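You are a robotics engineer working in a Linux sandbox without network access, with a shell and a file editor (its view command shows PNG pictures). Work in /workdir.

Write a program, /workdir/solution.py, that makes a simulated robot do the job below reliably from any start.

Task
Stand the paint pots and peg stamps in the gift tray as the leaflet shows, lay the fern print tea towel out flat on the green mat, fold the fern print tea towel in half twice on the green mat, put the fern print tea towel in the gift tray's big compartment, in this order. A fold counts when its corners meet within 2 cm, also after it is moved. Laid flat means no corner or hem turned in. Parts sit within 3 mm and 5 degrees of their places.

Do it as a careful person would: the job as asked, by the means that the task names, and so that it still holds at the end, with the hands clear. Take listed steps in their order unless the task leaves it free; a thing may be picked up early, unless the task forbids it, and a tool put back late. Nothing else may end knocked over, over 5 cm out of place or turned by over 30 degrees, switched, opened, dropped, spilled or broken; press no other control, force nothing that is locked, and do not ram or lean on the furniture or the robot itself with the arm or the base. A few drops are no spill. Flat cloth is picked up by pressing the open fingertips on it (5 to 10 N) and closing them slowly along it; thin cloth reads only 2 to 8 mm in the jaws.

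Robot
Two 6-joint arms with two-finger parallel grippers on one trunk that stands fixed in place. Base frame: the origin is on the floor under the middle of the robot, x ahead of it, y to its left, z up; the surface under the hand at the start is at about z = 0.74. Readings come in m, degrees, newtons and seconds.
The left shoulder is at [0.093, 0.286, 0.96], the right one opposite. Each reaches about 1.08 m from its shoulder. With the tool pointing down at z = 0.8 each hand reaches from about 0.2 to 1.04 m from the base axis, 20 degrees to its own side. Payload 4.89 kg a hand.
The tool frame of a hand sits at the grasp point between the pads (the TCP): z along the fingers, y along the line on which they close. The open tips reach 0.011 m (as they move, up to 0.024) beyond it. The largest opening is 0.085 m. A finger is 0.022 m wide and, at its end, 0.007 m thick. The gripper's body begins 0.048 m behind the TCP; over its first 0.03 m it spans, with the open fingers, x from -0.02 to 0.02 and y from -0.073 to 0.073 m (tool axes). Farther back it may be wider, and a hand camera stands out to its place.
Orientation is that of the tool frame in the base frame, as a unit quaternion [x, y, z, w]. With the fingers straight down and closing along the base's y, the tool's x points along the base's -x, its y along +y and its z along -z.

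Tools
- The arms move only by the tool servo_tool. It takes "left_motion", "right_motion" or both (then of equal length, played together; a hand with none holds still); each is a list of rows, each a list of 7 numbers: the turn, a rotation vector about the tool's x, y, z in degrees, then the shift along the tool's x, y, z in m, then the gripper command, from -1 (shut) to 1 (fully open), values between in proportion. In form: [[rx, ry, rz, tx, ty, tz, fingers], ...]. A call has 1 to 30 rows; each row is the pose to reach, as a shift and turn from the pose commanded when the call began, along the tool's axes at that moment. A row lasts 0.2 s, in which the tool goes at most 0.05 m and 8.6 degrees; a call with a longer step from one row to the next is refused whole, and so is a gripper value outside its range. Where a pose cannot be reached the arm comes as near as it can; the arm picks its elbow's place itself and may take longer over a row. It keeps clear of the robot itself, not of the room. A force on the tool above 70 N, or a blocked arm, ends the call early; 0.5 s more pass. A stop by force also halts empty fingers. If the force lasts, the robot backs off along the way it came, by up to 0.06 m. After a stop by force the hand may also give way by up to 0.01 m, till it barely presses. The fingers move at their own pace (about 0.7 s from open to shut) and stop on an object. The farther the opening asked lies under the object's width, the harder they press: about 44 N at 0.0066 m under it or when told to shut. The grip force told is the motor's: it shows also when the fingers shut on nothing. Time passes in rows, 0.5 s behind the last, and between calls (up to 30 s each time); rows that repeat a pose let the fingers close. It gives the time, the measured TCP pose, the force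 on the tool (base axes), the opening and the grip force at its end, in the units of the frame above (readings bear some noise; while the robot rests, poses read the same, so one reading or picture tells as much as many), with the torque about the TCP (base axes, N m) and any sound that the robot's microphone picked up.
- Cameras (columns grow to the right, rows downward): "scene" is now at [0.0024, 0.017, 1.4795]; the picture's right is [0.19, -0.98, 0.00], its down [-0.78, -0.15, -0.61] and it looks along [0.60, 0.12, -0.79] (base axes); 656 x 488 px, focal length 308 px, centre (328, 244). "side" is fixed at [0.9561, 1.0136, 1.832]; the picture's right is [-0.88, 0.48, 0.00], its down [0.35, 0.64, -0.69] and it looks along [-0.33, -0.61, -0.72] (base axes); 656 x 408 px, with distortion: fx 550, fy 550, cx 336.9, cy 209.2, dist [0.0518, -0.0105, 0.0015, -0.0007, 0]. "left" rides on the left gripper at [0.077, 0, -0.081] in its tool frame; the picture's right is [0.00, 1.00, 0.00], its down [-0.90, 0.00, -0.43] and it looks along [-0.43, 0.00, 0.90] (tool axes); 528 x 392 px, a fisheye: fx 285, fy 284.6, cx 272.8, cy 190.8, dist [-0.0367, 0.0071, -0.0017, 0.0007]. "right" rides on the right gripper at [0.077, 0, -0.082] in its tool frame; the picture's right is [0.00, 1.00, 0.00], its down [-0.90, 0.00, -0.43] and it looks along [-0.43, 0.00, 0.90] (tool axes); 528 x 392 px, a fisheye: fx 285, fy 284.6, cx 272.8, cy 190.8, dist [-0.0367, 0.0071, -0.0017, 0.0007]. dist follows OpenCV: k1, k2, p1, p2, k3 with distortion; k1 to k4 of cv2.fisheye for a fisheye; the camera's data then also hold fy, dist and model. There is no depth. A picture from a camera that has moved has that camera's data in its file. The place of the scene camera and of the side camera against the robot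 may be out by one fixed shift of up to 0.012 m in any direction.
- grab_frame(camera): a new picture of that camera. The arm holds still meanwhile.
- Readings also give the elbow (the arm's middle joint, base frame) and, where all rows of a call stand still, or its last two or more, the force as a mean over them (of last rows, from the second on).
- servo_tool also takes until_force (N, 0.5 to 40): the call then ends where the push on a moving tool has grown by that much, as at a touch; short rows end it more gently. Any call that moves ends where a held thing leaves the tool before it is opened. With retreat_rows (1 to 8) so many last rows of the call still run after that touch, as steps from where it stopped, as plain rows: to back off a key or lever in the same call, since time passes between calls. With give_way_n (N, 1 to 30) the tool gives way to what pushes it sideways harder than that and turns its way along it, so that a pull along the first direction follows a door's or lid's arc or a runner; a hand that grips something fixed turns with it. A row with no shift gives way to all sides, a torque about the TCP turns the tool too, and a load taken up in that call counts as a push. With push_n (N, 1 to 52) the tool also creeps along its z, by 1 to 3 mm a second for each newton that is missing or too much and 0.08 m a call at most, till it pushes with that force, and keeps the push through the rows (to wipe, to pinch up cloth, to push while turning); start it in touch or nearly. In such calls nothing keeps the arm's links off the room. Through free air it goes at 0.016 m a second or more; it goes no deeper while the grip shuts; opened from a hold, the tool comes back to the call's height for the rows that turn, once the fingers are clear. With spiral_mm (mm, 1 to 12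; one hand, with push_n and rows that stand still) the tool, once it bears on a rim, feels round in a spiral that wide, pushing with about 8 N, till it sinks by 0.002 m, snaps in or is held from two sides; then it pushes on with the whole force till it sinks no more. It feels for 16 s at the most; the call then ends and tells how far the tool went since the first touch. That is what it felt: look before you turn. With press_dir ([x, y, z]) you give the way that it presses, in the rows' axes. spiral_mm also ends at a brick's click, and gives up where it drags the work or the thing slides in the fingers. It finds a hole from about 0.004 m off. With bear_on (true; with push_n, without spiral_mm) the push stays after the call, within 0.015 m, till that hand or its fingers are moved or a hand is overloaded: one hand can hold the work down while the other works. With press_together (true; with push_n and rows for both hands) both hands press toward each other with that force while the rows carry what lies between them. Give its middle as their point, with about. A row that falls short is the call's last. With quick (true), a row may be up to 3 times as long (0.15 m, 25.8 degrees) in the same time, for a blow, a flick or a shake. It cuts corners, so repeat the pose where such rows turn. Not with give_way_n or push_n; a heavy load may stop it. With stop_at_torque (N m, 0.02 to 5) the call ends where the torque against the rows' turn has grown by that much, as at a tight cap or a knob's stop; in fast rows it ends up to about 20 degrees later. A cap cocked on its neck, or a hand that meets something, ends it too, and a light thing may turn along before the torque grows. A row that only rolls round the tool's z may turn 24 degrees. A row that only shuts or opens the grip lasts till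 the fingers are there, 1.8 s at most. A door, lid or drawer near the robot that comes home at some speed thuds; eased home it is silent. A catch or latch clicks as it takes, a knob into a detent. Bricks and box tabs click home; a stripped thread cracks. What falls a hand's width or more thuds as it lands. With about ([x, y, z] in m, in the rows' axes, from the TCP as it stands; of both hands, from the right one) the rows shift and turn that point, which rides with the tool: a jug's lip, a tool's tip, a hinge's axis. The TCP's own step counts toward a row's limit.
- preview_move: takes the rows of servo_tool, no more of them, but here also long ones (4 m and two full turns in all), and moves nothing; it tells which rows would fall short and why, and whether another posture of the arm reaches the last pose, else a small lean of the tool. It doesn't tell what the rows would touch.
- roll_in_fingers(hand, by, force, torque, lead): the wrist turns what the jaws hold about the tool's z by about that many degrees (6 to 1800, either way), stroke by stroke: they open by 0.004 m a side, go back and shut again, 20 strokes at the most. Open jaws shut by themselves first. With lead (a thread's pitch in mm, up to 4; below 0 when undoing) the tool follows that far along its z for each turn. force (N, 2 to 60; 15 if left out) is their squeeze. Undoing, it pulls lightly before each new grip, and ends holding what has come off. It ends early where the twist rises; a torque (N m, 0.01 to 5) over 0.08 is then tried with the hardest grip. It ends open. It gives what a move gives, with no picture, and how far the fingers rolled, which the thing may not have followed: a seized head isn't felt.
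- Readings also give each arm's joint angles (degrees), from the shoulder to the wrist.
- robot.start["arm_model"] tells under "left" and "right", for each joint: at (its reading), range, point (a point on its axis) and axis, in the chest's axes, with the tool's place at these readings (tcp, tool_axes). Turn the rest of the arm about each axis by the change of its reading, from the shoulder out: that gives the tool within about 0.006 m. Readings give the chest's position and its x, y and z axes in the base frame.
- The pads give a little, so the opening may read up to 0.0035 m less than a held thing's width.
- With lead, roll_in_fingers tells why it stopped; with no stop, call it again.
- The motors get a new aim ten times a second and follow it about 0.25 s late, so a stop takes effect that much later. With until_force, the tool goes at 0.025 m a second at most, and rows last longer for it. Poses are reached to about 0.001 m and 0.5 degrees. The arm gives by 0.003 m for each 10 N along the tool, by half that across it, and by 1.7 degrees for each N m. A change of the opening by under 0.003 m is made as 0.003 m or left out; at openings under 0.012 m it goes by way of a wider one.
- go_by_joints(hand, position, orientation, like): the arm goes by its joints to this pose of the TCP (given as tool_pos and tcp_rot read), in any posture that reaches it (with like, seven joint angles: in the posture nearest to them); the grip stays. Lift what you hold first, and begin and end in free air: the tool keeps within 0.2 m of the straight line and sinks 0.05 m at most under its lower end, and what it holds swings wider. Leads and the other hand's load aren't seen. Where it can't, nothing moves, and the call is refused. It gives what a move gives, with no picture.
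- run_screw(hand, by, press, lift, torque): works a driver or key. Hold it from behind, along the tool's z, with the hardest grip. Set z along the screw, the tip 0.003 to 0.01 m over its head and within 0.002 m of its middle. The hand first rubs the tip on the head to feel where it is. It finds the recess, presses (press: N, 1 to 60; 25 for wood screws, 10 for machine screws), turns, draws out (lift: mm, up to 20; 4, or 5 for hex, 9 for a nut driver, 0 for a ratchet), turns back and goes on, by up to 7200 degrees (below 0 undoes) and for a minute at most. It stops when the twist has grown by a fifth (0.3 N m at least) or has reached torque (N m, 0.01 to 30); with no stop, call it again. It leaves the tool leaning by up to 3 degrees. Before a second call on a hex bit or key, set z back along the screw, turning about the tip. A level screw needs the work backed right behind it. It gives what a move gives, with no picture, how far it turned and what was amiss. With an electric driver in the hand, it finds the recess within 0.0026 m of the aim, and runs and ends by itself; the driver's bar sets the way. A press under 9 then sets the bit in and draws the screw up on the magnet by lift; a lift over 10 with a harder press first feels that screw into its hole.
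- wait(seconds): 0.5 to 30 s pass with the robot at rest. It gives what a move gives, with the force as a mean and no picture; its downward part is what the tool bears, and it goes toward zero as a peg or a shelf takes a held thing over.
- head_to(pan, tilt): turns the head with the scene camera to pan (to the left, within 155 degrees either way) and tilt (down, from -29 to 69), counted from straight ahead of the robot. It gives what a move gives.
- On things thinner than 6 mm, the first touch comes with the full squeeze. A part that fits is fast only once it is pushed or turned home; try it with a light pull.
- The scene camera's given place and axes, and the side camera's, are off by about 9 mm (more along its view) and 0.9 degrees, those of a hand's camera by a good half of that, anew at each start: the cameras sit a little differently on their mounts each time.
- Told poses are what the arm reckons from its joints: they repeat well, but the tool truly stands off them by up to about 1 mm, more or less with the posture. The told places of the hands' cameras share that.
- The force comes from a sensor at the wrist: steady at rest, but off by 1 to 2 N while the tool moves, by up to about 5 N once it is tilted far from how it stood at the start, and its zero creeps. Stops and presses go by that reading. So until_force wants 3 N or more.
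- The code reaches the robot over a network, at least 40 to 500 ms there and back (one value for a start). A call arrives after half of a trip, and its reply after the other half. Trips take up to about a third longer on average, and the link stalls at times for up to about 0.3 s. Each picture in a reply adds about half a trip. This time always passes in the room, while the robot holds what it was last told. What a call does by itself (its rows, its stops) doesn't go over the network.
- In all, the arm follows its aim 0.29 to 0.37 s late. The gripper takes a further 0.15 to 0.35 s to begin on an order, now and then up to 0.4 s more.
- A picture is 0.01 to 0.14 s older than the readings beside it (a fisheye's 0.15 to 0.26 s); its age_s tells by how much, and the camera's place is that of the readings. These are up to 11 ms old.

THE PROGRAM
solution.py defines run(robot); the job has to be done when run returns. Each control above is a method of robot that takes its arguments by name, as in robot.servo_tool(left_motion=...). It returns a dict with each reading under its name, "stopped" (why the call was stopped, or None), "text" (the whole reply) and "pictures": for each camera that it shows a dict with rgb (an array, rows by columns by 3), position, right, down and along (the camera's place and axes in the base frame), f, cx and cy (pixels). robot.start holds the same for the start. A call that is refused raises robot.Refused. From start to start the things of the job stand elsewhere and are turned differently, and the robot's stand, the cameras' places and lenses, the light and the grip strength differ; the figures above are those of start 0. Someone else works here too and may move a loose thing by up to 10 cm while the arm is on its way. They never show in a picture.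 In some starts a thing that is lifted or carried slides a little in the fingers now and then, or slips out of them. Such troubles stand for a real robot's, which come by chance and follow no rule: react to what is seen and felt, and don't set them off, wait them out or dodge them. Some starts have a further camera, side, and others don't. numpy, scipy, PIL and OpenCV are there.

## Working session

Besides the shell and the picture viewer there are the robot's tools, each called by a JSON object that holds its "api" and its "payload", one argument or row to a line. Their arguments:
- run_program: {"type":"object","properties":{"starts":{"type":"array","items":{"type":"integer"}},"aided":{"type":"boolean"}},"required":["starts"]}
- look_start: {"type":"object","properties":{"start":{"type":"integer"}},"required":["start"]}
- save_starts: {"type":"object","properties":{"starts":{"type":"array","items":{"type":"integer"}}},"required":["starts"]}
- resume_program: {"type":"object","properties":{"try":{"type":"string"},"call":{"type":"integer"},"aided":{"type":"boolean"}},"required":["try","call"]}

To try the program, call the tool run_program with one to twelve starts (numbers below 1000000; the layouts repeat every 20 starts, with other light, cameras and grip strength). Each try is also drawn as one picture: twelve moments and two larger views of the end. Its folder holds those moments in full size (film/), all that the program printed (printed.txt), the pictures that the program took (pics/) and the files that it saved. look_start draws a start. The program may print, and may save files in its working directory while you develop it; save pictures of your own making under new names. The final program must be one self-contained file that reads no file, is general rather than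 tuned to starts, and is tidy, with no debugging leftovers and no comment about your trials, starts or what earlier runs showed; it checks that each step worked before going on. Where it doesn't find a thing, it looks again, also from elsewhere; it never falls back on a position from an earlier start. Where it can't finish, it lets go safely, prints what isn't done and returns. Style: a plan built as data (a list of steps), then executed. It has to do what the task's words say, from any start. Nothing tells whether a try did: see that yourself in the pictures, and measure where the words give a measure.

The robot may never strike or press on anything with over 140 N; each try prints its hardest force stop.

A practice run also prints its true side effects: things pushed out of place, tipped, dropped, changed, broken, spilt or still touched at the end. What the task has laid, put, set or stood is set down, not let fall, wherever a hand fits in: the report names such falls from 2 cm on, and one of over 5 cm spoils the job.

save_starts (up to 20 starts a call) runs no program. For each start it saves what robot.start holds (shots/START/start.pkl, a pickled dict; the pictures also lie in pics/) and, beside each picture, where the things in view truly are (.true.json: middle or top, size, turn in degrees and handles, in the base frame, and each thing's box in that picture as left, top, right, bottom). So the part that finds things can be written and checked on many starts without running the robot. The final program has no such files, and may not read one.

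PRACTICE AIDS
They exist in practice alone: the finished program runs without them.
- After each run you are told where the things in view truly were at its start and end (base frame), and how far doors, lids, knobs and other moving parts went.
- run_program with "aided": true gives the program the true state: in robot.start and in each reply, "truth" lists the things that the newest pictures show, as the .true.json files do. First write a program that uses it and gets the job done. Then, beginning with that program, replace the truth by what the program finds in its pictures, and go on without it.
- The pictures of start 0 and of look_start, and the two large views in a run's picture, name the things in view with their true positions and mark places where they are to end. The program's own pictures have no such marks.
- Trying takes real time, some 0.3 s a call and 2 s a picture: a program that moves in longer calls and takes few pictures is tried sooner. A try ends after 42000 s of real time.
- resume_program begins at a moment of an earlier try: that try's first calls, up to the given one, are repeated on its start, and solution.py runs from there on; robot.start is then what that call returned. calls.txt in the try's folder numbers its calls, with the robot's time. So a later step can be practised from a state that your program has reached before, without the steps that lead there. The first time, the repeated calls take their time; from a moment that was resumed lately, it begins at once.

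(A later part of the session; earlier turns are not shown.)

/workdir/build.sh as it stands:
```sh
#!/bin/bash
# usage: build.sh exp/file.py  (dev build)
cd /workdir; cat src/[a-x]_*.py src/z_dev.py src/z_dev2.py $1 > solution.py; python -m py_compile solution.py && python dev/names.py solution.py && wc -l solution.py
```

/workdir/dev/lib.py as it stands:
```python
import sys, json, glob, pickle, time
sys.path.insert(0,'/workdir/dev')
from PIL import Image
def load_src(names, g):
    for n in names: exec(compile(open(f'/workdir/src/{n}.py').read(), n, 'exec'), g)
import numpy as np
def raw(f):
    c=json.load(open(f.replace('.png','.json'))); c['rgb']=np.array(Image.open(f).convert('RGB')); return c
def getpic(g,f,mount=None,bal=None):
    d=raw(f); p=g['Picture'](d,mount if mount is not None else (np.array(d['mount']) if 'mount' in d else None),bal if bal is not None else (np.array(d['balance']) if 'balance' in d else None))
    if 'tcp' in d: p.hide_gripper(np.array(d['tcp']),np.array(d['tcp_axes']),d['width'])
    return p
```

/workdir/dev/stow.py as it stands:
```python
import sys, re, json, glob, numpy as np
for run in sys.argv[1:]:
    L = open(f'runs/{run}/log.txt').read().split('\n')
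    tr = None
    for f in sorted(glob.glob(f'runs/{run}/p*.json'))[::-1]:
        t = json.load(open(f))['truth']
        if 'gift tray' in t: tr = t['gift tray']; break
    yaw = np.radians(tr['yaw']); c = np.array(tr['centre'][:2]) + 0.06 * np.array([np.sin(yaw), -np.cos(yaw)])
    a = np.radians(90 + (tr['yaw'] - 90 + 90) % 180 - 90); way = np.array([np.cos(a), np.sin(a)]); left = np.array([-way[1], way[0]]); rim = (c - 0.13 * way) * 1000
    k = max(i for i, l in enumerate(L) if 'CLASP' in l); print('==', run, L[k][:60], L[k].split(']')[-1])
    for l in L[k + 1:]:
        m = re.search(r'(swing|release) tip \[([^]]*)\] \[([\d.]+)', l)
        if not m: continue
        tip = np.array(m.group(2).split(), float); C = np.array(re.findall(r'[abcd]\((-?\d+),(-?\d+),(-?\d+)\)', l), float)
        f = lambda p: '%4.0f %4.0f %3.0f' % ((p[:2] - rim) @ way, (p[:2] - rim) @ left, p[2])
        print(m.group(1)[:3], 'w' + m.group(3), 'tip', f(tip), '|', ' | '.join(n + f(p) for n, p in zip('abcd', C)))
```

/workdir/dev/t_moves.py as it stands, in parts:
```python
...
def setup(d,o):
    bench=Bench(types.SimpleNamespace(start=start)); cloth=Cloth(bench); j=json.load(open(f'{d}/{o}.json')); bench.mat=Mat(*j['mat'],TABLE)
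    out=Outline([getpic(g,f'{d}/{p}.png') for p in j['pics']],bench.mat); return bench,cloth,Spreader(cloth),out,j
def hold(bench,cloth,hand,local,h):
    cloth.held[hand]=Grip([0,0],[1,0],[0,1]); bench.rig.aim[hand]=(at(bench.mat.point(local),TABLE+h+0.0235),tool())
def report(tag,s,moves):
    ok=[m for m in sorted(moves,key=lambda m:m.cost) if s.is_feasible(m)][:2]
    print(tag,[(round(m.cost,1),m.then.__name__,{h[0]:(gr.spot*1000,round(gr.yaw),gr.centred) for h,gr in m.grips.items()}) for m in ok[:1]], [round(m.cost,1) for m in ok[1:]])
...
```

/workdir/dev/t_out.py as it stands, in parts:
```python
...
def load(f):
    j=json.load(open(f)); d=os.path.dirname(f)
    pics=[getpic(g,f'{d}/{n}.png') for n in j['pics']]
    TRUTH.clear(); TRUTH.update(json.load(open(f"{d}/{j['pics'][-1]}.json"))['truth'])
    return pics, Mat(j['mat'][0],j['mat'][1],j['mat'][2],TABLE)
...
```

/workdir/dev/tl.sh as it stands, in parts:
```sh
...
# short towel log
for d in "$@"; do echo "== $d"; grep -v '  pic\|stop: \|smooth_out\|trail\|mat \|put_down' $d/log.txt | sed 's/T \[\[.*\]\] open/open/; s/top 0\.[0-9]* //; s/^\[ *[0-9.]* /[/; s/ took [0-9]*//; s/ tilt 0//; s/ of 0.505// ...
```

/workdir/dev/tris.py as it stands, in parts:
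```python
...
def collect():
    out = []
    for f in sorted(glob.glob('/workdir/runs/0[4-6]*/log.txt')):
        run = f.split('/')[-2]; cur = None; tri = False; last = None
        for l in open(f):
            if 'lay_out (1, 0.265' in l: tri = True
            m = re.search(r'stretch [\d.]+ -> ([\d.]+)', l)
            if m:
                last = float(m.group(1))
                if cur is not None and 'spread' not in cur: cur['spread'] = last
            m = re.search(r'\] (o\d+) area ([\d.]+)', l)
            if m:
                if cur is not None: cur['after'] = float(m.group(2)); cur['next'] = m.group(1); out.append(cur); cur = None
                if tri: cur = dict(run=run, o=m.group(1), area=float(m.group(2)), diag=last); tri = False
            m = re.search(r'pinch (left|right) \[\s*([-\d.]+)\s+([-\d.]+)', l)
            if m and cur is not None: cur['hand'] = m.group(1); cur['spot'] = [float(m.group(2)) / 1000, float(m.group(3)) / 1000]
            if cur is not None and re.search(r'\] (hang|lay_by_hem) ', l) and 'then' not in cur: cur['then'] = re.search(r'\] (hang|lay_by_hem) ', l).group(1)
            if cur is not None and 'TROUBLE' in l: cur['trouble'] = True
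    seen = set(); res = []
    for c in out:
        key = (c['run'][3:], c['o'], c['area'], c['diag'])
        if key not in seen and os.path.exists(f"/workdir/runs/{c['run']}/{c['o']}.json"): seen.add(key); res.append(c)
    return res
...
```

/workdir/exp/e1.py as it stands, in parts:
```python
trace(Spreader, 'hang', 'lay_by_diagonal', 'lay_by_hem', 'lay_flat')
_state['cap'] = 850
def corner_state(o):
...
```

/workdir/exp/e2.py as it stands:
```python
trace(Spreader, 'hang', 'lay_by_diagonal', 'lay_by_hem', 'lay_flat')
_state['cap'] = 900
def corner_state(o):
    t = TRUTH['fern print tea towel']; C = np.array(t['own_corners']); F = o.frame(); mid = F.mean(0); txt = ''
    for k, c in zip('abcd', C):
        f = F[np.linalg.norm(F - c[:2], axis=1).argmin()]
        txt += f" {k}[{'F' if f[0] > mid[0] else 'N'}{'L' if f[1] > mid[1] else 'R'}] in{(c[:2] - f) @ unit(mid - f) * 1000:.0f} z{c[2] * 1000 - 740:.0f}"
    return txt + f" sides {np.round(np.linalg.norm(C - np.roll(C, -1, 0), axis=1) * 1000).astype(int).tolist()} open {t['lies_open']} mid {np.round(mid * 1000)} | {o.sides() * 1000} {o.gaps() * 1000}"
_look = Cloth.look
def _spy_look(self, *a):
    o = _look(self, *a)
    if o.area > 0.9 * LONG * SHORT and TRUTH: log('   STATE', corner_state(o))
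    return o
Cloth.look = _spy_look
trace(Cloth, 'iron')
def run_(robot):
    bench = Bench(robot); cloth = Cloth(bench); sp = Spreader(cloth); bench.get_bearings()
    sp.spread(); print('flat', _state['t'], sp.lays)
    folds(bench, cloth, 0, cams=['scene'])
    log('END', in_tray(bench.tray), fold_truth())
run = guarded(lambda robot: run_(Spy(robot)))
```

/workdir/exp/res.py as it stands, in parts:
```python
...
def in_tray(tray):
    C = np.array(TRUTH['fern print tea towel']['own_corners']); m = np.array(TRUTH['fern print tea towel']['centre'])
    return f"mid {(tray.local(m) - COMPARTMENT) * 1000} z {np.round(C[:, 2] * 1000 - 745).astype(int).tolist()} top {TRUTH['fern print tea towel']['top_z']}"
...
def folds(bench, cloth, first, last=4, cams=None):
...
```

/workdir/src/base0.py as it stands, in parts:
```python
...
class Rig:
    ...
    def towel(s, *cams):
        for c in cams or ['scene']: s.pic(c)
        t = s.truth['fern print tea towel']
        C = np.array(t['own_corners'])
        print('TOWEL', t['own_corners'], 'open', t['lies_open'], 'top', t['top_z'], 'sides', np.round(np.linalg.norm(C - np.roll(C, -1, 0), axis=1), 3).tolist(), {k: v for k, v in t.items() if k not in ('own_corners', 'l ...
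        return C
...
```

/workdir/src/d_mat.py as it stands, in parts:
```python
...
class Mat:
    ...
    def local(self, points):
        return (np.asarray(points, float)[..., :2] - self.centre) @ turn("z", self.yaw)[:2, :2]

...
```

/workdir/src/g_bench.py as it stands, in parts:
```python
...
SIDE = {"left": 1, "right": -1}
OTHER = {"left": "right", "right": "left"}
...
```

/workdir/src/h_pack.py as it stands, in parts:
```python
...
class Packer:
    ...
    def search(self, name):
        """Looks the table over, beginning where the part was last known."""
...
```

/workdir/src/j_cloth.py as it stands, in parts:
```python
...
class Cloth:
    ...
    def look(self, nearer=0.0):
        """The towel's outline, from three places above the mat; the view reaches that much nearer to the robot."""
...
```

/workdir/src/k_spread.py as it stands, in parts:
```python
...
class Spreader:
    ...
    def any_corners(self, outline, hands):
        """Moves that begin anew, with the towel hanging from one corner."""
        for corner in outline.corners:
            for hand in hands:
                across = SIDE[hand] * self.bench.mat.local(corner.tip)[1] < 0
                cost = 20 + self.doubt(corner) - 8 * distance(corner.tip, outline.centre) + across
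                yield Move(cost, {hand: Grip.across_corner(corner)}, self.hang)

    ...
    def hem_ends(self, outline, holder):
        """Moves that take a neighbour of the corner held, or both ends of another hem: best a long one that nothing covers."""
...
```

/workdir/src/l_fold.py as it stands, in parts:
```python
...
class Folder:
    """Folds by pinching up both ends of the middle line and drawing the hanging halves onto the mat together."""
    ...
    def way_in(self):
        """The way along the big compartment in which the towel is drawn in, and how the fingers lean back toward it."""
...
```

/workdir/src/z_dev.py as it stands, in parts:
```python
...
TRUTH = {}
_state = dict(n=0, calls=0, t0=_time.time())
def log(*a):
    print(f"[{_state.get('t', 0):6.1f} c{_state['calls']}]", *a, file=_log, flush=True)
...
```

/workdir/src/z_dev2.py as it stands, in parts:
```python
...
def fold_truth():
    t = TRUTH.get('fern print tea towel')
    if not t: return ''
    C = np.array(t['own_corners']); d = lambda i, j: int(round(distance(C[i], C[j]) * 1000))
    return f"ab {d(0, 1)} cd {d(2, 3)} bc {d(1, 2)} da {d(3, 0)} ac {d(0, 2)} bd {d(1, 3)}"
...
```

```bash
cd /workdir && cat > dev/t_hem.py <<'E'
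import re
from t_moves import *
for d in ['runs/068_start61','runs/068_start69','runs/068_start75']:
    L=open(d+'/log.txt').read().split('\n'); want=False
    for l in L:
        if 'lay_out (1, 0.265' in l: want=True
        m=re.search(r'\] (o\d\d) area',l)
        if m and want:
            want=False; b,c,s,o,j=setup(d,m.group(1)); holder='left' if 'right' in j['pics'][0] else 'right'
            T=np.array(json.load(open(f"{d}/{j['pics'][0]}.json"))['truth']['fern print tea towel']['own_corners']); k=(SIDE[holder]*T[:,1]).argmax()
            hold(b,c,holder,[0.1,b.mat.local(T[k])[1]-SIDE[holder]*0.03],.022); t=time.time()
            report(d[-7:]+' '+m.group(1)+' '+holder,s,[*s.hem_ends(o,holder),*s.any_corners(o,[OTHER[holder]])])
E
python dev/t_hem.py 2>&1 | cut -c1-220
```

```text
Traceback (most recent call last):
  File "/workdir/dev/t_hem.py", line 12, in <module>
    report(d[-7:]+' '+m.group(1)+' '+holder,s,[*s.hem_ends(o,holder),*s.any_corners(o,[OTHER[holder]])])
    ~~~~~~^^^^^^^^^^^^^^^^^^^^^^^^^^^^^^^^^^^^^^^^^^^^^^^^^^^^^^^^^^^^^^^^^^^^^^^^^^^^^^^^^^^^^^^^^^^^^^
  File "/workdir/dev/t_moves.py", line 13, in report
    print(tag,[(round(m.cost,1),m.then.__name__,{h[0]:(gr.spot*1000,round(gr.yaw),gr.centred) for h,gr in m.grips.items()}) for m in ok[:1]], [round(m.cost,1) for m in ok[1:]])
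                                ^^^^^^^^^^^^^^^
AttributeError: 'functools.partial' object has no attribute '__name__'. Did you mean: '__ne__'?
```

```bash
cd /workdir && sed -i "s/m.then.__name__/getattr(m.then,'__name__','partial')/" dev/t_moves.py && python dev/t_hem.py 2>&1 | cut -c1-220
```

```text
start61 o03 right [(np.float64(1.6), 'partial', {'r': (array([ 737., -150.]), -2, True), 'l': (array([874., 116.]), -52, True)})] [np.float64(2.1)]
start61 o07 right [(np.float64(0.5), 'partial', {'l': (array([713., -31.]), 4, True)})] [2.6]
start69 o03 right [(np.float64(2.1), 'lay_by_hem', {'l': (array([604.,  73.]), 14, True)})] [np.float64(3.2)]
start69 o17 left [(np.float64(0.7), 'partial', {'l': (array([665.,  69.]), 5, True), 'r': (array([ 836., -222.]), 55, True)})] [np.float64(1.0)]
start75 o03 right [(np.float64(0.4), 'partial', {'r': (array([523.,   3.]), -4, True), 'l': (array([683., 287.]), -54, True)})] [np.float64(1.9)]
start75 o05 right [(np.float64(1.5), 'partial', {'r': (array([552., -65.]), 2, True), 'l': (array([689., 251.]), -48, True)})] [np.float64(1.7)]
start75 o07 left [(np.float64(1.1), 'partial', {'l': (array([589., 248.]), -14, True), 'r': (array([ 659., -127.]), 36, True)})] [np.float64(3.3)]
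start75 o10 right [(np.float64(1.2), 'partial', {'l': (array([505., 107.]), 9, True)})] [np.float64(3.8)]
```

```bash
cd /workdir && python - <<'E'
s=open('exp/e2.py').read()
s=s.replace("_state['cap'] = 900","_state['cap'] = 850")
s=s.replace("    folds(bench, cloth, 0, cams=['scene'])\n","    _state['cap'] = 1200; folds(bench, cloth, 0, cams=['scene'])\n")
s=s.replace("    log('END', in_tray(bench.tray), fold_truth())\n","""    log('END', in_tray(bench.tray), fold_truth())
    if not cloth.held:
        C = np.array(TRUTH['fern print tea towel']['own_corners']).mean(0)[:2]; way = Folder(cloth).way_in()[0]
        bench.look('left', C, 0.13); bench.look('left', C - 0.12 * way, 0.13)
""")
open('exp/e2.py','w').write(s)
E
cat exp/r16.py exp/e2.py > exp/res.py; ./build.sh exp/res.py; cp -r src /tmp/src_073
```

```text
ATTR? outline min 554
2382 solution.py
```

{"api": "run_program", "payload": {
  "starts": [89,93,95,83,96,81,84,87,90,98],
  "aided": true
}}

```text
start 89: the program ran to its end; ended at 587 s after 344 calls; force stops 0; side effects: none; picture: runs/073_start89/film.png
truly, at the start (base frame, m): gift tray middle [0.792, 0.438, 0.754], turned -167.0 degrees; teal fabric paint pot middle [0.762, -0.37, 0.771], turned -98.0 degrees; yellow fabric paint pot middle [0.628, -0.432, 0.771], turned -98.0 degrees; pink fabric paint pot middle [0.652, -0.273, 0.758], turned 174.0 degrees; blue fabric paint pot middle [0.816, -0.458, 0.771], turned -98.0 degrees; green peg stamp middle [0.742, -0.459, 0.771], turned 49.0 degrees; red peg stamp middle [0.827, -0.378, 0.771], turned 122.0 degrees; black peg stamp middle [0.701, -0.361, 0.771], turned 162.0 degrees; fern print tea towel middle [0.766, -0.076, 0.76], its own corners [[0.873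, -0.03, 0.748], [0.808, -0.119, 0.741], [0.696, -0.162, 0.741], [0.703, 0.059, 0.741]], 24% lying open; green mat top [0.725, -0.03, 0.74], turned -90.0 degrees; gift tray's big compartment top [0.779, 0.497, 0.745], turned -167.0 degrees; small parts board middle [0.727, -0.405, 0.744], turned -98.0 degrees
truly, at the end (base frame, m): gift tray middle [0.792, 0.438, 0.754], turned -167.0 degrees; teal fabric paint pot middle [0.762, -0.37, 0.771], turned -98.0 degrees; yellow fabric paint pot middle [0.628, -0.432, 0.771], turned -98.0 degrees; pink fabric paint pot middle [0.681, -0.278, 0.758], turned -9.0 degrees; blue fabric paint pot middle [0.816, -0.458, 0.771], turned -98.0 degrees; green peg stamp middle [0.742, -0.459, 0.771], turned 49.0 degrees; red peg stamp middle [0.827, -0.378, 0.771], turned 122.0 degrees; black peg stamp middle [0.701, -0.361, 0.771], turned 162.0 degrees; fern print tea towel middle [0.791, 0.497, 0.752], its own corners [[0.869, 0.591, 0.747], [0.872, 0.587, 0.749], [0.848, 0.596, 0.747], [0.894, 0.57, 0.771]], 25% lying open; green mat top [0.725, -0.03, 0.74], turned -90.0 degrees; gift tray's big compartment top [0.779, 0.497, 0.745], turned -167.0 degrees; small parts board middle [0.727, -0.405, 0.744], turned -98.0 degrees; folded yellow t-shirt middle [1.025, 0.877, 0.78], turned -89.0 degrees; folded yellow t-shirt middle [1.035, 0.881, 0.759], turned -91.0 degrees; pile board middle [1.03, 0.882, 0.744], turned -90.0 degrees
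flat 387.6 1
first ab 430 cd 431 bc 10 da 10 ac 431 bd 430
second ab 9 cd 10 bc 10 da 6 ac 10 bd 6
the towel doesn't lie neatly in the big compartment
stow ab 5 cd 58 bc 26 da 41 ac 22 bd 35
t 586.7 real 1934

start 93: the program ran to its end; ended at 851 s after 451 calls; force stops 0; side effects: gift towel is still touched; picture: runs/073_start93/film.png
truly, at the start (base frame, m): gift tray middle [0.581, 0.391, 0.754], turned -178.0 degrees; teal fabric paint pot middle [0.615, -0.35, 0.771], turned -90.0 degrees; yellow fabric paint pot middle [0.467, -0.427, 0.771], turned -171.0 degrees; pink fabric paint pot middle [0.409, -0.327, 0.758], turned 93.0 degrees; blue fabric paint pot middle [0.634, -0.424, 0.771], turned -102.0 degrees; green peg stamp middle [0.553, -0.43, 0.771], turned 90.0 degrees; red peg stamp middle [0.68, -0.35, 0.771], turned 130.0 degrees; black peg stamp middle [0.553, -0.35, 0.771], turned 170.0 degrees; fern print tea towel middle [0.616, -0.076, 0.76], its own corners [[0.723, -0.03, 0.748], [0.658, -0.119, 0.741], [0.546, -0.162, 0.741], [0.553, 0.059, 0.741]], 24% lying open; green mat top [0.575, -0.03, 0.74], turned -90.0 degrees; gift tray's big compartment top [0.579, 0.451, 0.745], turned -178.0 degrees; small parts board middle [0.585, -0.39, 0.744], turned -90.0 degrees; gift set leaflet middle [0.901, -0.066, 0.873], turned -95.0 degrees
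truly, at the end (base frame, m): gift tray middle [0.581, 0.391, 0.754], turned -178.0 degrees; teal fabric paint pot middle [0.615, -0.35, 0.771], turned -90.0 degrees; yellow fabric paint pot middle [0.467, -0.427, 0.771], turned -171.0 degrees; pink fabric paint pot middle [0.409, -0.327, 0.758], turned 93.0 degrees; blue fabric paint pot middle [0.634, -0.424, 0.771], turned -102.0 degrees; green peg stamp middle [0.553, -0.43, 0.771], turned 90.0 degrees; red peg stamp middle [0.68, -0.35, 0.771], turned 130.0 degrees; black peg stamp middle [0.553, -0.35, 0.771], turned 170.0 degrees; fern print tea towel middle [0.596, -0.068, 0.744], its own corners [[0.688, 0.163, 0.747], [0.708, -0.232, 0.769], [0.552, -0.306, 0.741], [0.438, 0.077, 0.76]], 78% lying open; green mat top [0.575, -0.03, 0.74], turned -90.0 degrees; gift tray's big compartment top [0.579, 0.451, 0.745], turned -178.0 degrees; small parts board middle [0.585, -0.39, 0.744], turned -90.0 degrees; gift set leaflet middle [0.901, -0.066, 0.873], turned -95.0 degrees
the fingers didn't get hold of the towel; looking again
the towel isn't in the fingers; looking again
CRASH RuntimeError: CAPPED
t 850.5 real 2211

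start 95: the program ran to its end; ended at 588 s after 344 calls; force stops 0; side effects: none; picture: runs/073_start95/film.png
truly, at the start (base frame, m): gift tray middle [0.541, 0.496, 0.754], turned -178.0 degrees; teal fabric paint pot middle [0.617, -0.233, 0.771], turned -92.0 degrees; yellow fabric paint pot middle [0.475, -0.291, 0.771], turned 63.0 degrees; pink fabric paint pot middle [0.475, -0.391, 0.758], turned -179.0 degrees; blue fabric paint pot middle [0.651, -0.35, 0.771], turned 94.0 degrees; green peg stamp middle [0.555, -0.329, 0.771], turned 77.0 degrees; red peg stamp middle [0.682, -0.234, 0.771], turned 128.0 degrees; black peg stamp middle [0.558, -0.245, 0.771], turned 150.0 degrees; fern print tea towel middle [0.616, 0.024, 0.76], its own corners [[0.723, 0.07, 0.748], [0.658, -0.019, 0.741], [0.546, -0.062, 0.741], [0.553, 0.159, 0.741]], 24% lying open; green mat top [0.575, 0.07, 0.74], turned -90.0 degrees; gift tray's big compartment top [0.539, 0.556, 0.745], turned -178.0 degrees; small parts board middle [0.586, -0.272, 0.744], turned -92.0 degrees
truly, at the end (base frame, m): gift tray middle [0.541, 0.496, 0.754], turned -178.0 degrees; teal fabric paint pot middle [0.617, -0.233, 0.771], turned -92.0 degrees; yellow fabric paint pot middle [0.475, -0.291, 0.771], turned 63.0 degrees; pink fabric paint pot middle [0.475, -0.391, 0.758], turned -179.0 degrees; blue fabric paint pot middle [0.651, -0.35, 0.771], turned 94.0 degrees; green peg stamp middle [0.555, -0.329, 0.771], turned 77.0 degrees; red peg stamp middle [0.682, -0.234, 0.771], turned 128.0 degrees; black peg stamp middle [0.558, -0.245, 0.771], turned 150.0 degrees; fern print tea towel middle [0.538, 0.554, 0.752], its own corners [[0.438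, 0.48, 0.747], [0.447, 0.476, 0.746], [0.453, 0.471, 0.756], [0.439, 0.482, 0.746]], 22% lying open; green mat top [0.575, 0.07, 0.74], turned -90.0 degrees; gift tray's big compartment top [0.539, 0.556, 0.745], turned -178.0 degrees; small parts board middle [0.586, -0.272, 0.744], turned -92.0 degrees
flat 387.6 1
first ab 432 cd 431 bc 24 da 6 ac 435 bd 428
second ab 8 cd 12 bc 13 da 6 ac 12 bd 10
stow ab 10 cd 20 bc 13 da 2 ac 20 bd 10
t 588.0 real 1706

start 83: the program ran to its end; ended at 510 s after 303 calls; force stops 0; side effects: none; picture: runs/073_start83/film.png
truly, at the start (base frame, m): gift tray middle [0.825, 0.397, 0.754], turned 77.0 degrees; teal fabric paint pot middle [0.816, -0.381, 0.771], turned 148.0 degrees; yellow fabric paint pot middle [0.669, -0.448, 0.771], turned -160.0 degrees; pink fabric paint pot middle [0.606, -0.352, 0.758], turned -85.0 degrees; blue fabric paint pot middle [0.883, -0.424, 0.771], turned -89.0 degrees; green peg stamp middle [0.818, -0.463, 0.771], turned -152.0 degrees; red peg stamp middle [0.882, -0.344, 0.771], turned 131.0 degrees; black peg stamp middle [0.748, -0.386, 0.771], turned -92.0 degrees; fern print tea towel middle [0.816, -0.076, 0.76], its own corners [[0.923, -0.03, 0.748], [0.858, -0.119, 0.741], [0.746, -0.162, 0.741], [0.753, 0.059, 0.741]], 24% lying open; green mat top [0.775, -0.03, 0.74], turned -90.0 degrees; gift tray's big compartment top [0.884, 0.383, 0.745], turned 77.0 degrees
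truly, at the end (base frame, m): gift tray middle [0.825, 0.397, 0.754], turned 77.0 degrees; teal fabric paint pot middle [0.816, -0.381, 0.771], turned 148.0 degrees; yellow fabric paint pot middle [0.669, -0.448, 0.771], turned -160.0 degrees; pink fabric paint pot middle [0.606, -0.352, 0.758], turned -85.0 degrees; blue fabric paint pot middle [0.883, -0.424, 0.771], turned -89.0 degrees; green peg stamp middle [0.818, -0.463, 0.771], turned -152.0 degrees; red peg stamp middle [0.882, -0.344, 0.771], turned 131.0 degrees; black peg stamp middle [0.748, -0.386, 0.771], turned -92.0 degrees; fern print tea towel middle [0.883, 0.378, 0.751], its own corners [[0.925, 0.259, 0.746], [0.921, 0.269, 0.753], [0.926, 0.263, 0.75], [0.928, 0.264, 0.75]], 25% lying open; green mat top [0.775, -0.03, 0.74], turned -90.0 degrees; gift tray's big compartment top [0.884, 0.383, 0.745], turned 77.0 degrees; small parts board middle [0.787, -0.385, 0.744], turned -89.0 degrees; gift set leaflet middle [1.131, -0.001, 0.873], turned -92.0 degrees
the fingers didn't get hold of the towel; looking again
flat 312.6 1
first ab 433 cd 434 bc 12 da 6 ac 433 bd 434
second ab 9 cd 6 bc 11 da 8 ac 14 bd 8
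stow ab 13 cd 2 bc 8 da 7 ac 6 bd 9
t 509.4 real 1382

start 96: the program ran to its end; ended at 325 s after 188 calls; force stops 0; side effects: gift towel is still touched; picture: runs/073_start96/film.png
truly, at the start (base frame, m): gift tray middle [0.744, 0.445, 0.754], turned 140.0 degrees; teal fabric paint pot middle [0.715, -0.35, 0.771], turned -90.0 degrees; yellow fabric paint pot middle [0.624, -0.426, 0.771], turned -98.0 degrees; pink fabric paint pot middle [0.509, -0.315, 0.758], turned 94.0 degrees; blue fabric paint pot middle [0.753, -0.445, 0.771], turned -170.0 degrees; green peg stamp middle [0.693, -0.436, 0.771], turned 154.0 degrees; red peg stamp middle [0.78, -0.35, 0.771], turned 130.0 degrees; black peg stamp middle [0.654, -0.334, 0.771], turned 167.0 degrees; fern print tea towel middle [0.716, -0.076, 0.76], its own corners [[0.823, -0.03, 0.748], [0.758, -0.119, 0.741], [0.646, -0.162, 0.741], [0.653, 0.059, 0.741]], 24% lying open; green mat top [0.675, -0.03, 0.74], turned -90.0 degrees; gift tray's big compartment top [0.783, 0.491, 0.745], turned 140.0 degrees; small parts board middle [0.685, -0.39, 0.744], turned -90.0 degrees
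truly, at the end (base frame, m): gift tray middle [0.744, 0.445, 0.754], turned 140.0 degrees; teal fabric paint pot middle [0.715, -0.35, 0.771], turned -90.0 degrees; yellow fabric paint pot middle [0.624, -0.426, 0.771], turned -98.0 degrees; pink fabric paint pot middle [0.509, -0.315, 0.758], turned 94.0 degrees; blue fabric paint pot middle [0.753, -0.445, 0.771], turned -170.0 degrees; green peg stamp middle [0.693, -0.436, 0.771], turned 154.0 degrees; red peg stamp middle [0.78, -0.35, 0.771], turned 130.0 degrees; black peg stamp middle [0.654, -0.334, 0.771], turned 167.0 degrees; fern print tea towel middle [0.663, 0.121, 0.837], its own corners [[0.877, 0.115, 0.772], [0.448, 0.115, 0.766], [0.448, 0.121, 0.764], [0.882, 0.141, 0.774]], 6% lying open; green mat top [0.675, -0.03, 0.74], turned -90.0 degrees; gift tray's big compartment top [0.783, 0.491, 0.745], turned 140.0 degrees; gift set leaflet middle [0.993, -0.071, 0.873], turned -94.0 degrees
flat 275.4 1
a hand didn't get there with the towel
t 325.1 real 830

start 81: the program ran to its end; ended at 680 s after 349 calls; force stops 0; side effects: none; picture: runs/073_start81/film.png
truly, at the start (base frame, m): gift tray middle [0.741, 0.354, 0.754], turned -82.0 degrees; teal fabric paint pot middle [0.872, -0.479, 0.771], turned -79.0 degrees; yellow fabric paint pot middle [0.606, -0.507, 0.758], turned 84.0 degrees; pink fabric paint pot middle [0.614, -0.401, 0.758], turned -90.0 degrees; blue fabric paint pot middle [0.802, -0.499, 0.771], turned 179.0 degrees; green peg stamp middle [0.753, -0.48, 0.771], turned 90.0 degrees; red peg stamp middle [0.877, -0.412, 0.771], turned -120.0 degrees; black peg stamp middle [0.776, -0.392, 0.771], turned -137.0 degrees; fern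 print tea towel middle [0.816, -0.126, 0.76], its own corners [[0.923, -0.08, 0.748], [0.858, -0.169, 0.741], [0.746, -0.212, 0.741], [0.753, 0.009, 0.741]], 24% lying open; green mat top [0.775, -0.08, 0.74], turned -90.0 degrees; gift tray's big compartment top [0.682, 0.346, 0.745], turned -82.0 degrees
truly, at the end (base frame, m): gift tray middle [0.741, 0.354, 0.754], turned -82.0 degrees; teal fabric paint pot middle [0.872, -0.479, 0.771], turned -79.0 degrees; yellow fabric paint pot middle [0.606, -0.507, 0.758], turned 84.0 degrees; pink fabric paint pot middle [0.614, -0.401, 0.758], turned -90.0 degrees; blue fabric paint pot middle [0.802, -0.499, 0.771], turned 179.0 degrees; green peg stamp middle [0.753, -0.48, 0.771], turned 90.0 degrees; red peg stamp middle [0.877, -0.412, 0.771], turned -120.0 degrees; black peg stamp middle [0.776, -0.392, 0.771], turned -137.0 degrees; fern print tea towel middle [0.681, 0.326, 0.753], its own corners [[0.704, 0.22, 0.776], [0.775, 0.273, 0.746], [0.774, 0.25, 0.757], [0.759, 0.22, 0.776]], 25% lying open; green mat top [0.775, -0.08, 0.74], turned -90.0 degrees; gift tray's big compartment top [0.682, 0.346, 0.745], turned -82.0 degrees; small parts board middle [0.785, -0.44, 0.744], turned -90.0 degrees; gift set leaflet middle [1.137, -0.027, 0.873], turned -80.0 degrees
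flat 451.4 1
first ab 437 cd 436 bc 9 da 10 ac 439 bd 434
second ab 8 cd 12 bc 13 da 13 ac 11 bd 15
the towel doesn't lie neatly in the big compartment
stow ab 94 cd 39 bc 26 da 55 ac 78 bd 63
t 679.1 real 1928

start 84: the program ran to its end; ended at 490 s after 305 calls; force stops 0; side effects: none; picture: runs/073_start84/film.png
truly, at the start (base frame, m): gift tray middle [0.587, 0.496, 0.754], turned -75.0 degrees; teal fabric paint pot middle [0.572, -0.236, 0.771], turned -7.0 degrees; yellow fabric paint pot middle [0.462, -0.217, 0.771], turned -4.0 degrees; pink fabric paint pot middle [0.615, -0.414, 0.758], turned -3.0 degrees; blue fabric paint pot middle [0.68, -0.33, 0.771], turned -90.0 degrees; green peg stamp middle [0.564, -0.349, 0.771], turned -86.0 degrees; red peg stamp middle [0.68, -0.25, 0.771], turned 130.0 degrees; black peg stamp middle [0.611, -0.308, 0.771], turned -166.0 degrees; fern print tea towel middle [0.616, 0.024, 0.76], its own corners [[0.723, 0.07, 0.748], [0.658, -0.019, 0.741], [0.546, -0.062, 0.741], [0.553, 0.159, 0.741]], 24% lying open; green mat top [0.575, 0.07, 0.74], turned -90.0 degrees; gift tray's big compartment top [0.529, 0.48, 0.745], turned -75.0 degrees; small parts board middle [0.585, -0.29, 0.744], turned -90.0 degrees; gift set leaflet middle [0.93, 0.107, 0.873], turned -89.0 degrees
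truly, at the end (base frame, m): gift tray middle [0.587, 0.496, 0.754], turned -75.0 degrees; teal fabric paint pot middle [0.572, -0.236, 0.771], turned -7.0 degrees; yellow fabric paint pot middle [0.462, -0.217, 0.771], turned -4.0 degrees; pink fabric paint pot middle [0.615, -0.414, 0.758], turned -3.0 degrees; blue fabric paint pot middle [0.68, -0.33, 0.771], turned -90.0 degrees; green peg stamp middle [0.564, -0.349, 0.771], turned -86.0 degrees; red peg stamp middle [0.68, -0.25, 0.771], turned 130.0 degrees; black peg stamp middle [0.611, -0.308, 0.771], turned -166.0 degrees; fern print tea towel middle [0.528, 0.427, 0.761], its own corners [[0.471, 0.328, 0.747], [0.457, 0.317, 0.763], [0.607, 0.393, 0.767], [0.623, 0.376, 0.784]], 25% lying open; green mat top [0.575, 0.07, 0.74], turned -90.0 degrees; gift tray's big compartment top [0.529, 0.48, 0.745], turned -75.0 degrees; small parts board middle [0.585, -0.29, 0.744], turned -90.0 degrees; gift set leaflet middle [0.93, 0.107, 0.873], turned -89.0 degrees
flat 304.1 1
first ab 435 cd 434 bc 11 da 7 ac 436 bd 433
second ab 10 cd 14 bc 10 da 6 ac 14 bd 12
the towel doesn't lie neatly in the big compartment
stow ab 24 cd 29 bc 168 da 164 ac 152 bd 177
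t 490.4 real 1314

start 87: the program ran to its end; ended at 509 s after 281 calls; force stops 0; side effects: none; picture: runs/073_start87/film.png
truly, at the start (base frame, m): gift tray middle [0.734, 0.566, 0.754], turned 127.0 degrees; teal fabric paint pot middle [0.715, -0.302, 0.771], turned -99.0 degrees; yellow fabric paint pot middle [0.58, -0.334, 0.771], turned -135.0 degrees; pink fabric paint pot middle [0.577, -0.232, 0.771], turned -84.0 degrees; blue fabric paint pot middle [0.761, -0.367, 0.771], turned 17.0 degrees; green peg stamp middle [0.657, -0.354, 0.771], turned -16.0 degrees; red peg stamp middle [0.761, -0.235, 0.771], turned -138.0 degrees; black peg stamp middle [0.656, -0.263, 0.771], turned 1.0 degrees; fern print tea towel middle [0.668, 0.006, 0.758], its own corners [[0.771, 0.07, 0.753], [0.707, -0.028, 0.741], [0.635, -0.099, 0.741], [0.66, 0.118, 0.765]], 26% lying open; green mat top [0.675, 0.07, 0.74], turned -90.0 degrees; gift tray's big compartment top [0.782, 0.601, 0.745], turned 127.0 degrees; small parts board middle [0.685, -0.29, 0.744], turned -90.0 degrees
truly, at the end (base frame, m): gift tray middle [0.734, 0.566, 0.754], turned 127.0 degrees; teal fabric paint pot middle [0.715, -0.302, 0.771], turned -99.0 degrees; yellow fabric paint pot middle [0.58, -0.334, 0.771], turned -135.0 degrees; pink fabric paint pot middle [0.577, -0.232, 0.771], turned -84.0 degrees; blue fabric paint pot middle [0.761, -0.367, 0.771], turned 17.0 degrees; green peg stamp middle [0.657, -0.354, 0.771], turned -16.0 degrees; red peg stamp middle [0.761, -0.235, 0.771], turned -138.0 degrees; black peg stamp middle [0.656, -0.263, 0.771], turned 1.0 degrees; fern print tea towel middle [0.806, 0.559, 0.76], its own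 corners [[0.829, 0.456, 0.741], [0.798, 0.415, 0.771], [0.9, 0.585, 0.757], [0.872, 0.551, 0.8]], 27% lying open; green mat top [0.675, 0.07, 0.74], turned -90.0 degrees; gift tray's big compartment top [0.782, 0.601, 0.745], turned 127.0 degrees; small parts board middle [0.685, -0.29, 0.744], turned -90.0 degrees; gift set leaflet middle [1.024, 0.077, 0.873], turned -95.0 degrees
flat 294.4 1
first ab 429 cd 432 bc 17 da 8 ac 433 bd 428
second ab 4 cd 11 bc 9 da 7 ac 12 bd 5
the towel doesn't lie neatly in the big compartment
stow ab 60 cd 62 bc 199 da 120 ac 148 bd 158
t 508.7 real 1325

start 90: the program ran to its end; ended at 851 s after 391 calls; force stops 0; side effects: gift towel is still touched; picture: runs/073_start90/film.png
truly, at the start (base frame, m): gift tray middle [0.739, 0.5, 0.754], turned 75.0 degrees; teal fabric paint pot middle [0.663, -0.291, 0.771], turned -103.0 degrees; yellow fabric paint pot middle [0.514, -0.197, 0.758], turned -167.0 degrees; pink fabric paint pot middle [0.456, -0.307, 0.758], turned 104.0 degrees; blue fabric paint pot middle [0.722, -0.367, 0.771], turned -60.0 degrees; green peg stamp middle [0.61, -0.352, 0.771], turned 98.0 degrees; red peg stamp middle [0.729, -0.295, 0.771], turned -90.0 degrees; black peg stamp middle [0.6, -0.272, 0.771], turned 178.0 degrees; fern print tea towel middle [0.666, 0.024, 0.76], its own corners [[0.773, 0.07, 0.748], [0.708, -0.019, 0.741], [0.596, -0.062, 0.741], [0.603, 0.159, 0.741]], 24% lying open; green mat top [0.625, 0.07, 0.74], turned -90.0 degrees; gift tray's big compartment top [0.797, 0.485, 0.745], turned 75.0 degrees; small parts board middle [0.637, -0.308, 0.744], turned -82.0 degrees
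truly, at the end (base frame, m): gift tray middle [0.739, 0.5, 0.754], turned 75.0 degrees; teal fabric paint pot middle [0.663, -0.291, 0.771], turned -103.0 degrees; yellow fabric paint pot middle [0.514, -0.197, 0.758], turned -167.0 degrees; pink fabric paint pot middle [0.456, -0.307, 0.758], turned 104.0 degrees; blue fabric paint pot middle [0.722, -0.367, 0.771], turned -60.0 degrees; green peg stamp middle [0.61, -0.352, 0.771], turned 98.0 degrees; red peg stamp middle [0.729, -0.295, 0.771], turned -90.0 degrees; black peg stamp middle [0.6, -0.272, 0.771], turned 178.0 degrees; fern print tea towel middle [0.566, 0.074, 0.744], its own corners [[0.724, 0.282, 0.741], [0.647, -0.123, 0.741], [0.437, -0.145, 0.764], [0.499, 0.24, 0.741]], 83% lying open; green mat top [0.625, 0.07, 0.74], turned -90.0 degrees; gift tray's big compartment top [0.797, 0.485, 0.745], turned 75.0 degrees; small parts board middle [0.637, -0.308, 0.744], turned -82.0 degrees; gift set leaflet middle [0.978, 0.102, 0.873], turned -93.0 degrees
the fingers didn't get hold of the towel; looking again
CRASH RuntimeError: CAPPED
t 851.0 real 2544

start 98: the program ran to its end; ended at 552 s after 325 calls; force stops 0; side effects: none; picture: runs/073_start98/film.png
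truly, at the start (base frame, m): gift tray middle [0.708, 0.36, 0.754], turned -86.0 degrees; teal fabric paint pot middle [0.715, -0.4, 0.771], turned -90.0 degrees; yellow fabric paint pot middle [0.598, -0.47, 0.771], turned -37.0 degrees; pink fabric paint pot middle [0.511, -0.397, 0.758], turned -92.0 degrees; blue fabric paint pot middle [0.718, -0.452, 0.771], turned 87.0 degrees; green peg stamp middle [0.691, -0.508, 0.771], turned -92.0 degrees; red peg stamp middle [0.78, -0.4, 0.771], turned 130.0 degrees; black peg stamp middle [0.653, -0.4, 0.771], turned 170.0 degrees; fern print tea towel middle [0.67, -0.13, 0.759], its own corners [[0.783, -0.069, 0.755], [0.721, -0.169, 0.741], [0.631, -0.229, 0.741], [0.614, -0.003, 0.741]], 26% lying open; green mat top [0.675, -0.08, 0.74], turned -90.0 degrees; gift tray's big compartment top [0.649, 0.356, 0.745], turned -86.0 degrees; small parts board middle [0.685, -0.44, 0.744], turned -90.0 degrees
truly, at the end (base frame, m): gift tray middle [0.708, 0.36, 0.754], turned -86.0 degrees; teal fabric paint pot middle [0.715, -0.4, 0.771], turned -90.0 degrees; yellow fabric paint pot middle [0.598, -0.47, 0.771], turned -37.0 degrees; pink fabric paint pot middle [0.511, -0.397, 0.758], turned -92.0 degrees; blue fabric paint pot middle [0.718, -0.452, 0.771], turned 87.0 degrees; green peg stamp middle [0.691, -0.508, 0.771], turned -92.0 degrees; red peg stamp middle [0.78, -0.4, 0.771], turned 130.0 degrees; black peg stamp middle [0.653, -0.4, 0.771], turned 170.0 degrees; fern print tea towel middle [0.644, 0.297, 0.758], its own corners [[0.748, 0.238, 0.771], [0.69, 0.259, 0.751], [0.602, 0.165, 0.741], [0.552, 0.166, 0.746]], 29% lying open; green mat top [0.675, -0.08, 0.74], turned -90.0 degrees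; gift tray's big compartment top [0.649, 0.356, 0.745], turned -86.0 degrees; small parts board middle [0.685, -0.44, 0.744], turned -90.0 degrees; gift set leaflet middle [1.02, -0.034, 0.873], turned -82.0 degrees
the fingers didn't get hold of the towel; looking again
flat 354.9 2
first ab 432 cd 434 bc 15 da 9 ac 433 bd 433
second ab 15 cd 12 bc 24 da 10 ac 17 bd 20
the towel doesn't lie neatly in the big compartment
stow ab 65 cd 50 bc 129 da 210 ac 166 bd 166
t 552.3 real 1415
```

```bash
cd /workdir; for s in 84 87 81 89 95; do python dev/stow.py 073_start$s | cut -c1-130; done
```

```text
== 073_start84 [ 461.4 c280] CLASP [0.0108, 0.0303] ['d [-61, -135, 108]',   a(512,66,4) b(516,63,4) c(512,58,11) d(510,62,1)
swi w10.8 tip -289  293  84 | a-265  124   9 | b-265  136   6 | c-265  144  10 | d-269  127   2
swi w10.8 tip -306  228 248 | a-352  239   1 | b-385  226   2 | c-274  184  76 | d-264  217  29
swi w9.6 tip -140   -0 248 | a -80   98   2 | b-181   82   1 | c-164  -43  75 | d-119  -51  32
swi w9.6 tip -135   -0 178 | a -76   94   5 | b-185   81   1 | c-176  -33   6 | d-138  -38   1
swi w9.6 tip  -40    0 138 | a -77   95   5 | b-184   80   1 | c-148  -39   1 | d-139  -37   1
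swi w9.6 tip   40    0  75 | a -80   98   7 | b-166   98   1 | c-112  -54   1 | d-132  -34  15
swi w9.6 tip  140   -0  45 | a -36  102   3 | b -69  114   6 | c -29  -58  36 | d -50  -64   1
swi w9.6 tip  196   -0  21 | a  -2   96   7 | b -11  110  22 | c  25  -53  26 | d   5  -64  44
rel w23.7 tip  236    0  78 | a  -2   96   7 | b  -9  112  23 | c  25  -53  27 | d   5  -64  44
== 073_start87 [ 471.4 c256] CLASP [0.0097, 0.0304] ['c [-62, -140, 101]',   a(626,61,3) b(625,57,5) c(610,62,10) d(627,54,1)
swi w9.7 tip -154  624  84 | a-204  454   4 | b-201  465   5 | c-183  476   8 | d-209  459   1
swi w9.7 tip -194  571 248 | a-259  632   1 | b-286  559   1 | c-174  523  76 | d-150  558  27
swi w2.3 tip -140    0 248 | a -56   62   1 | b-161   96   1 | c-175  -68  90 | d-117  -49  37
swi w2.3 tip -135    0 178 | a -54   56   3 | b-158   97   1 | c-189  -64  26 | d-139  -51   1
swi w2.3 tip  -40    0 138 | a -53   55   2 | b-158   97   1 | c-127  -80   9 | d-140  -49   1
swi w2.3 tip   40   -0  75 | a -49   55   2 | b-144   91   1 | c-100  -80   6 | d-125  -56  29
swi w2.3 tip  140    0  45 | a -34   71   2 | b -75   99   1 | c   5  -95  36 | d -47  -68  15
swi w2.3 tip  195    0  21 | a -15   50   1 | b -29  100  30 | c  45  -84  17 | d  35  -41  60
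rel w24.6 tip  236   -0  79 | a -15   50   1 | b -29  100  31 | c  45  -84  17 | d  35  -41  60
== 073_start81 [ 641.1 c324] CLASP [0.004, 0.0296] ['b [-79, -124, 97]', 'b  a(714,139,1) b(697,137,7) c(714,146,6) d(707,150,3)
swi w3.2 tip -136  166  82 | a -76    9   1 | b -76   31   7 | c -70   14   7 | d -65   16   4
swi w3.2 tip -146   99 248 | a -82  125  37 | b -68   87  90 | c -65   89  71 | d -86  116  33
swi w3.2 tip -140   -0 248 | a-120  -56  33 | b-140  -77  90 | c-139  -78  69 | d-125  -54  29
swi w3.2 tip -135   -0 178 | a-121  -59   2 | b-147  -79  23 | c-154  -80   2 | d-138  -59   1
swi w3.2 tip  -40   -0 138 | a-117  -61   1 | b-124  -74  10 | c-147  -75  10 | d-135  -55   1
swi w3.2 tip   40   -0  75 | a-102  -64   1 | b -94  -77   1 | c-115  -74   4 | d-117  -58   1
swi w3.2 tip  140   -0  45 | a  -1  -35   1 | b   5  -84  29 | c -14  -81  42 | d -23  -61   9
swi w3.2 tip  195   -0  21 | a  -3   -5  36 | b  44  -81   6 | c  22  -78  16 | d  -6  -59  35
rel w24.4 tip  236   -0  79 | a   2   -5  36 | b  45  -82   6 | c  22  -78  17 | d  -5  -59  36
== 073_start89 [ 552.0 c319] CLASP [0.0084, 0.0304] ['c [-68, -128, 98]', '  a(654,112,3) b(660,107,4) c(650,105,9) d(659,106,1)
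swi w6.5 tip -239 -385  84 | a -89 -344   3 | b -85 -350   4 | c -97 -344   9 | d -86 -351   1
swi w6.5 tip -174 -400 248 | a-176 -344  65 | b-169 -350  62 | c-159 -339  82 | d-181 -354  37
swi w6.5 tip  400    0 248 | a 400   52  64 | b 406   45  62 | c 411   61  82 | d 404   35  37
swi w6.5 tip  395   -0 178 | a 395   60   1 | b 401   51   1 | c 408   66  16 | d 391   40   1
swi w6.5 tip  300    0 138 | a 386   65   1 | b 397   61   1 | c 378   68   3 | d 382   41   1
swi w6.5 tip  220    0  75 | a 373   67   1 | b 378   61   3 | c 358   75   4 | d 365   43   1
swi w6.5 tip  120   -0  45 | a 276   77  32 | b 277   71  34 | c 256   85  31 | d 289   55   1
swi w6.5 tip   65   -0  21 | a 239   72   7 | b 241   67   9 | c 219   82   8 | d 259   46  31
rel w24.3 tip   24   -0  79 | a 239   72   7 | b 241   67   9 | c 220   81   7 | d 259   46  31
== 073_start95 [ 553.3 c319] CLASP [0.0055, 0.03] ['c [-74, -128, 96]', 'c   a(508,70,2) b(501,74,2) c(500,70,13) d(505,66,1)
swi w4.3 tip  -72 -555  81 | a  62 -484   2 | b  56 -480   2 | c  55 -484  13 | d  59 -489   1
swi w4.3 tip   -5 -557 248 | a   2 -497  72 | b   2 -494  81 | c  13 -486  88 | d  -4 -502  74
swi w4.3 tip -140   -0 248 | a-139  -68  74 | b-141  -70  84 | c-159  -78  91 | d-133  -64  76
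swi w4.3 tip -135   -0 178 | a-138  -63   5 | b-140  -65  15 | c-153  -76  24 | d-133  -59   6
swi w4.3 tip  -40   -0 138 | a -72  -66 -33 | b -74  -70 -23 | c -82  -77 -12 | d -67  -65 -31
swi w4.3 tip   40   -0  75 | a -87  -71 -36 | b -87  -73 -25 | c -92  -80 -11 | d -80  -69 -38
swi w4.3 tip  140    0  45 | a -12  -75  33 | b  -5  -79  34 | c   5  -84  39 | d -12  -73  31
swi w4.3 tip  195    0  21 | a  28  -72   7 | b  35  -77   6 | c  41  -82  16 | d  28  -70   6
rel w24.6 tip  236   -0  78 | a  27  -72   7 | b  35  -77   6 | c  41  -82  16 | d  28  -70   6
```

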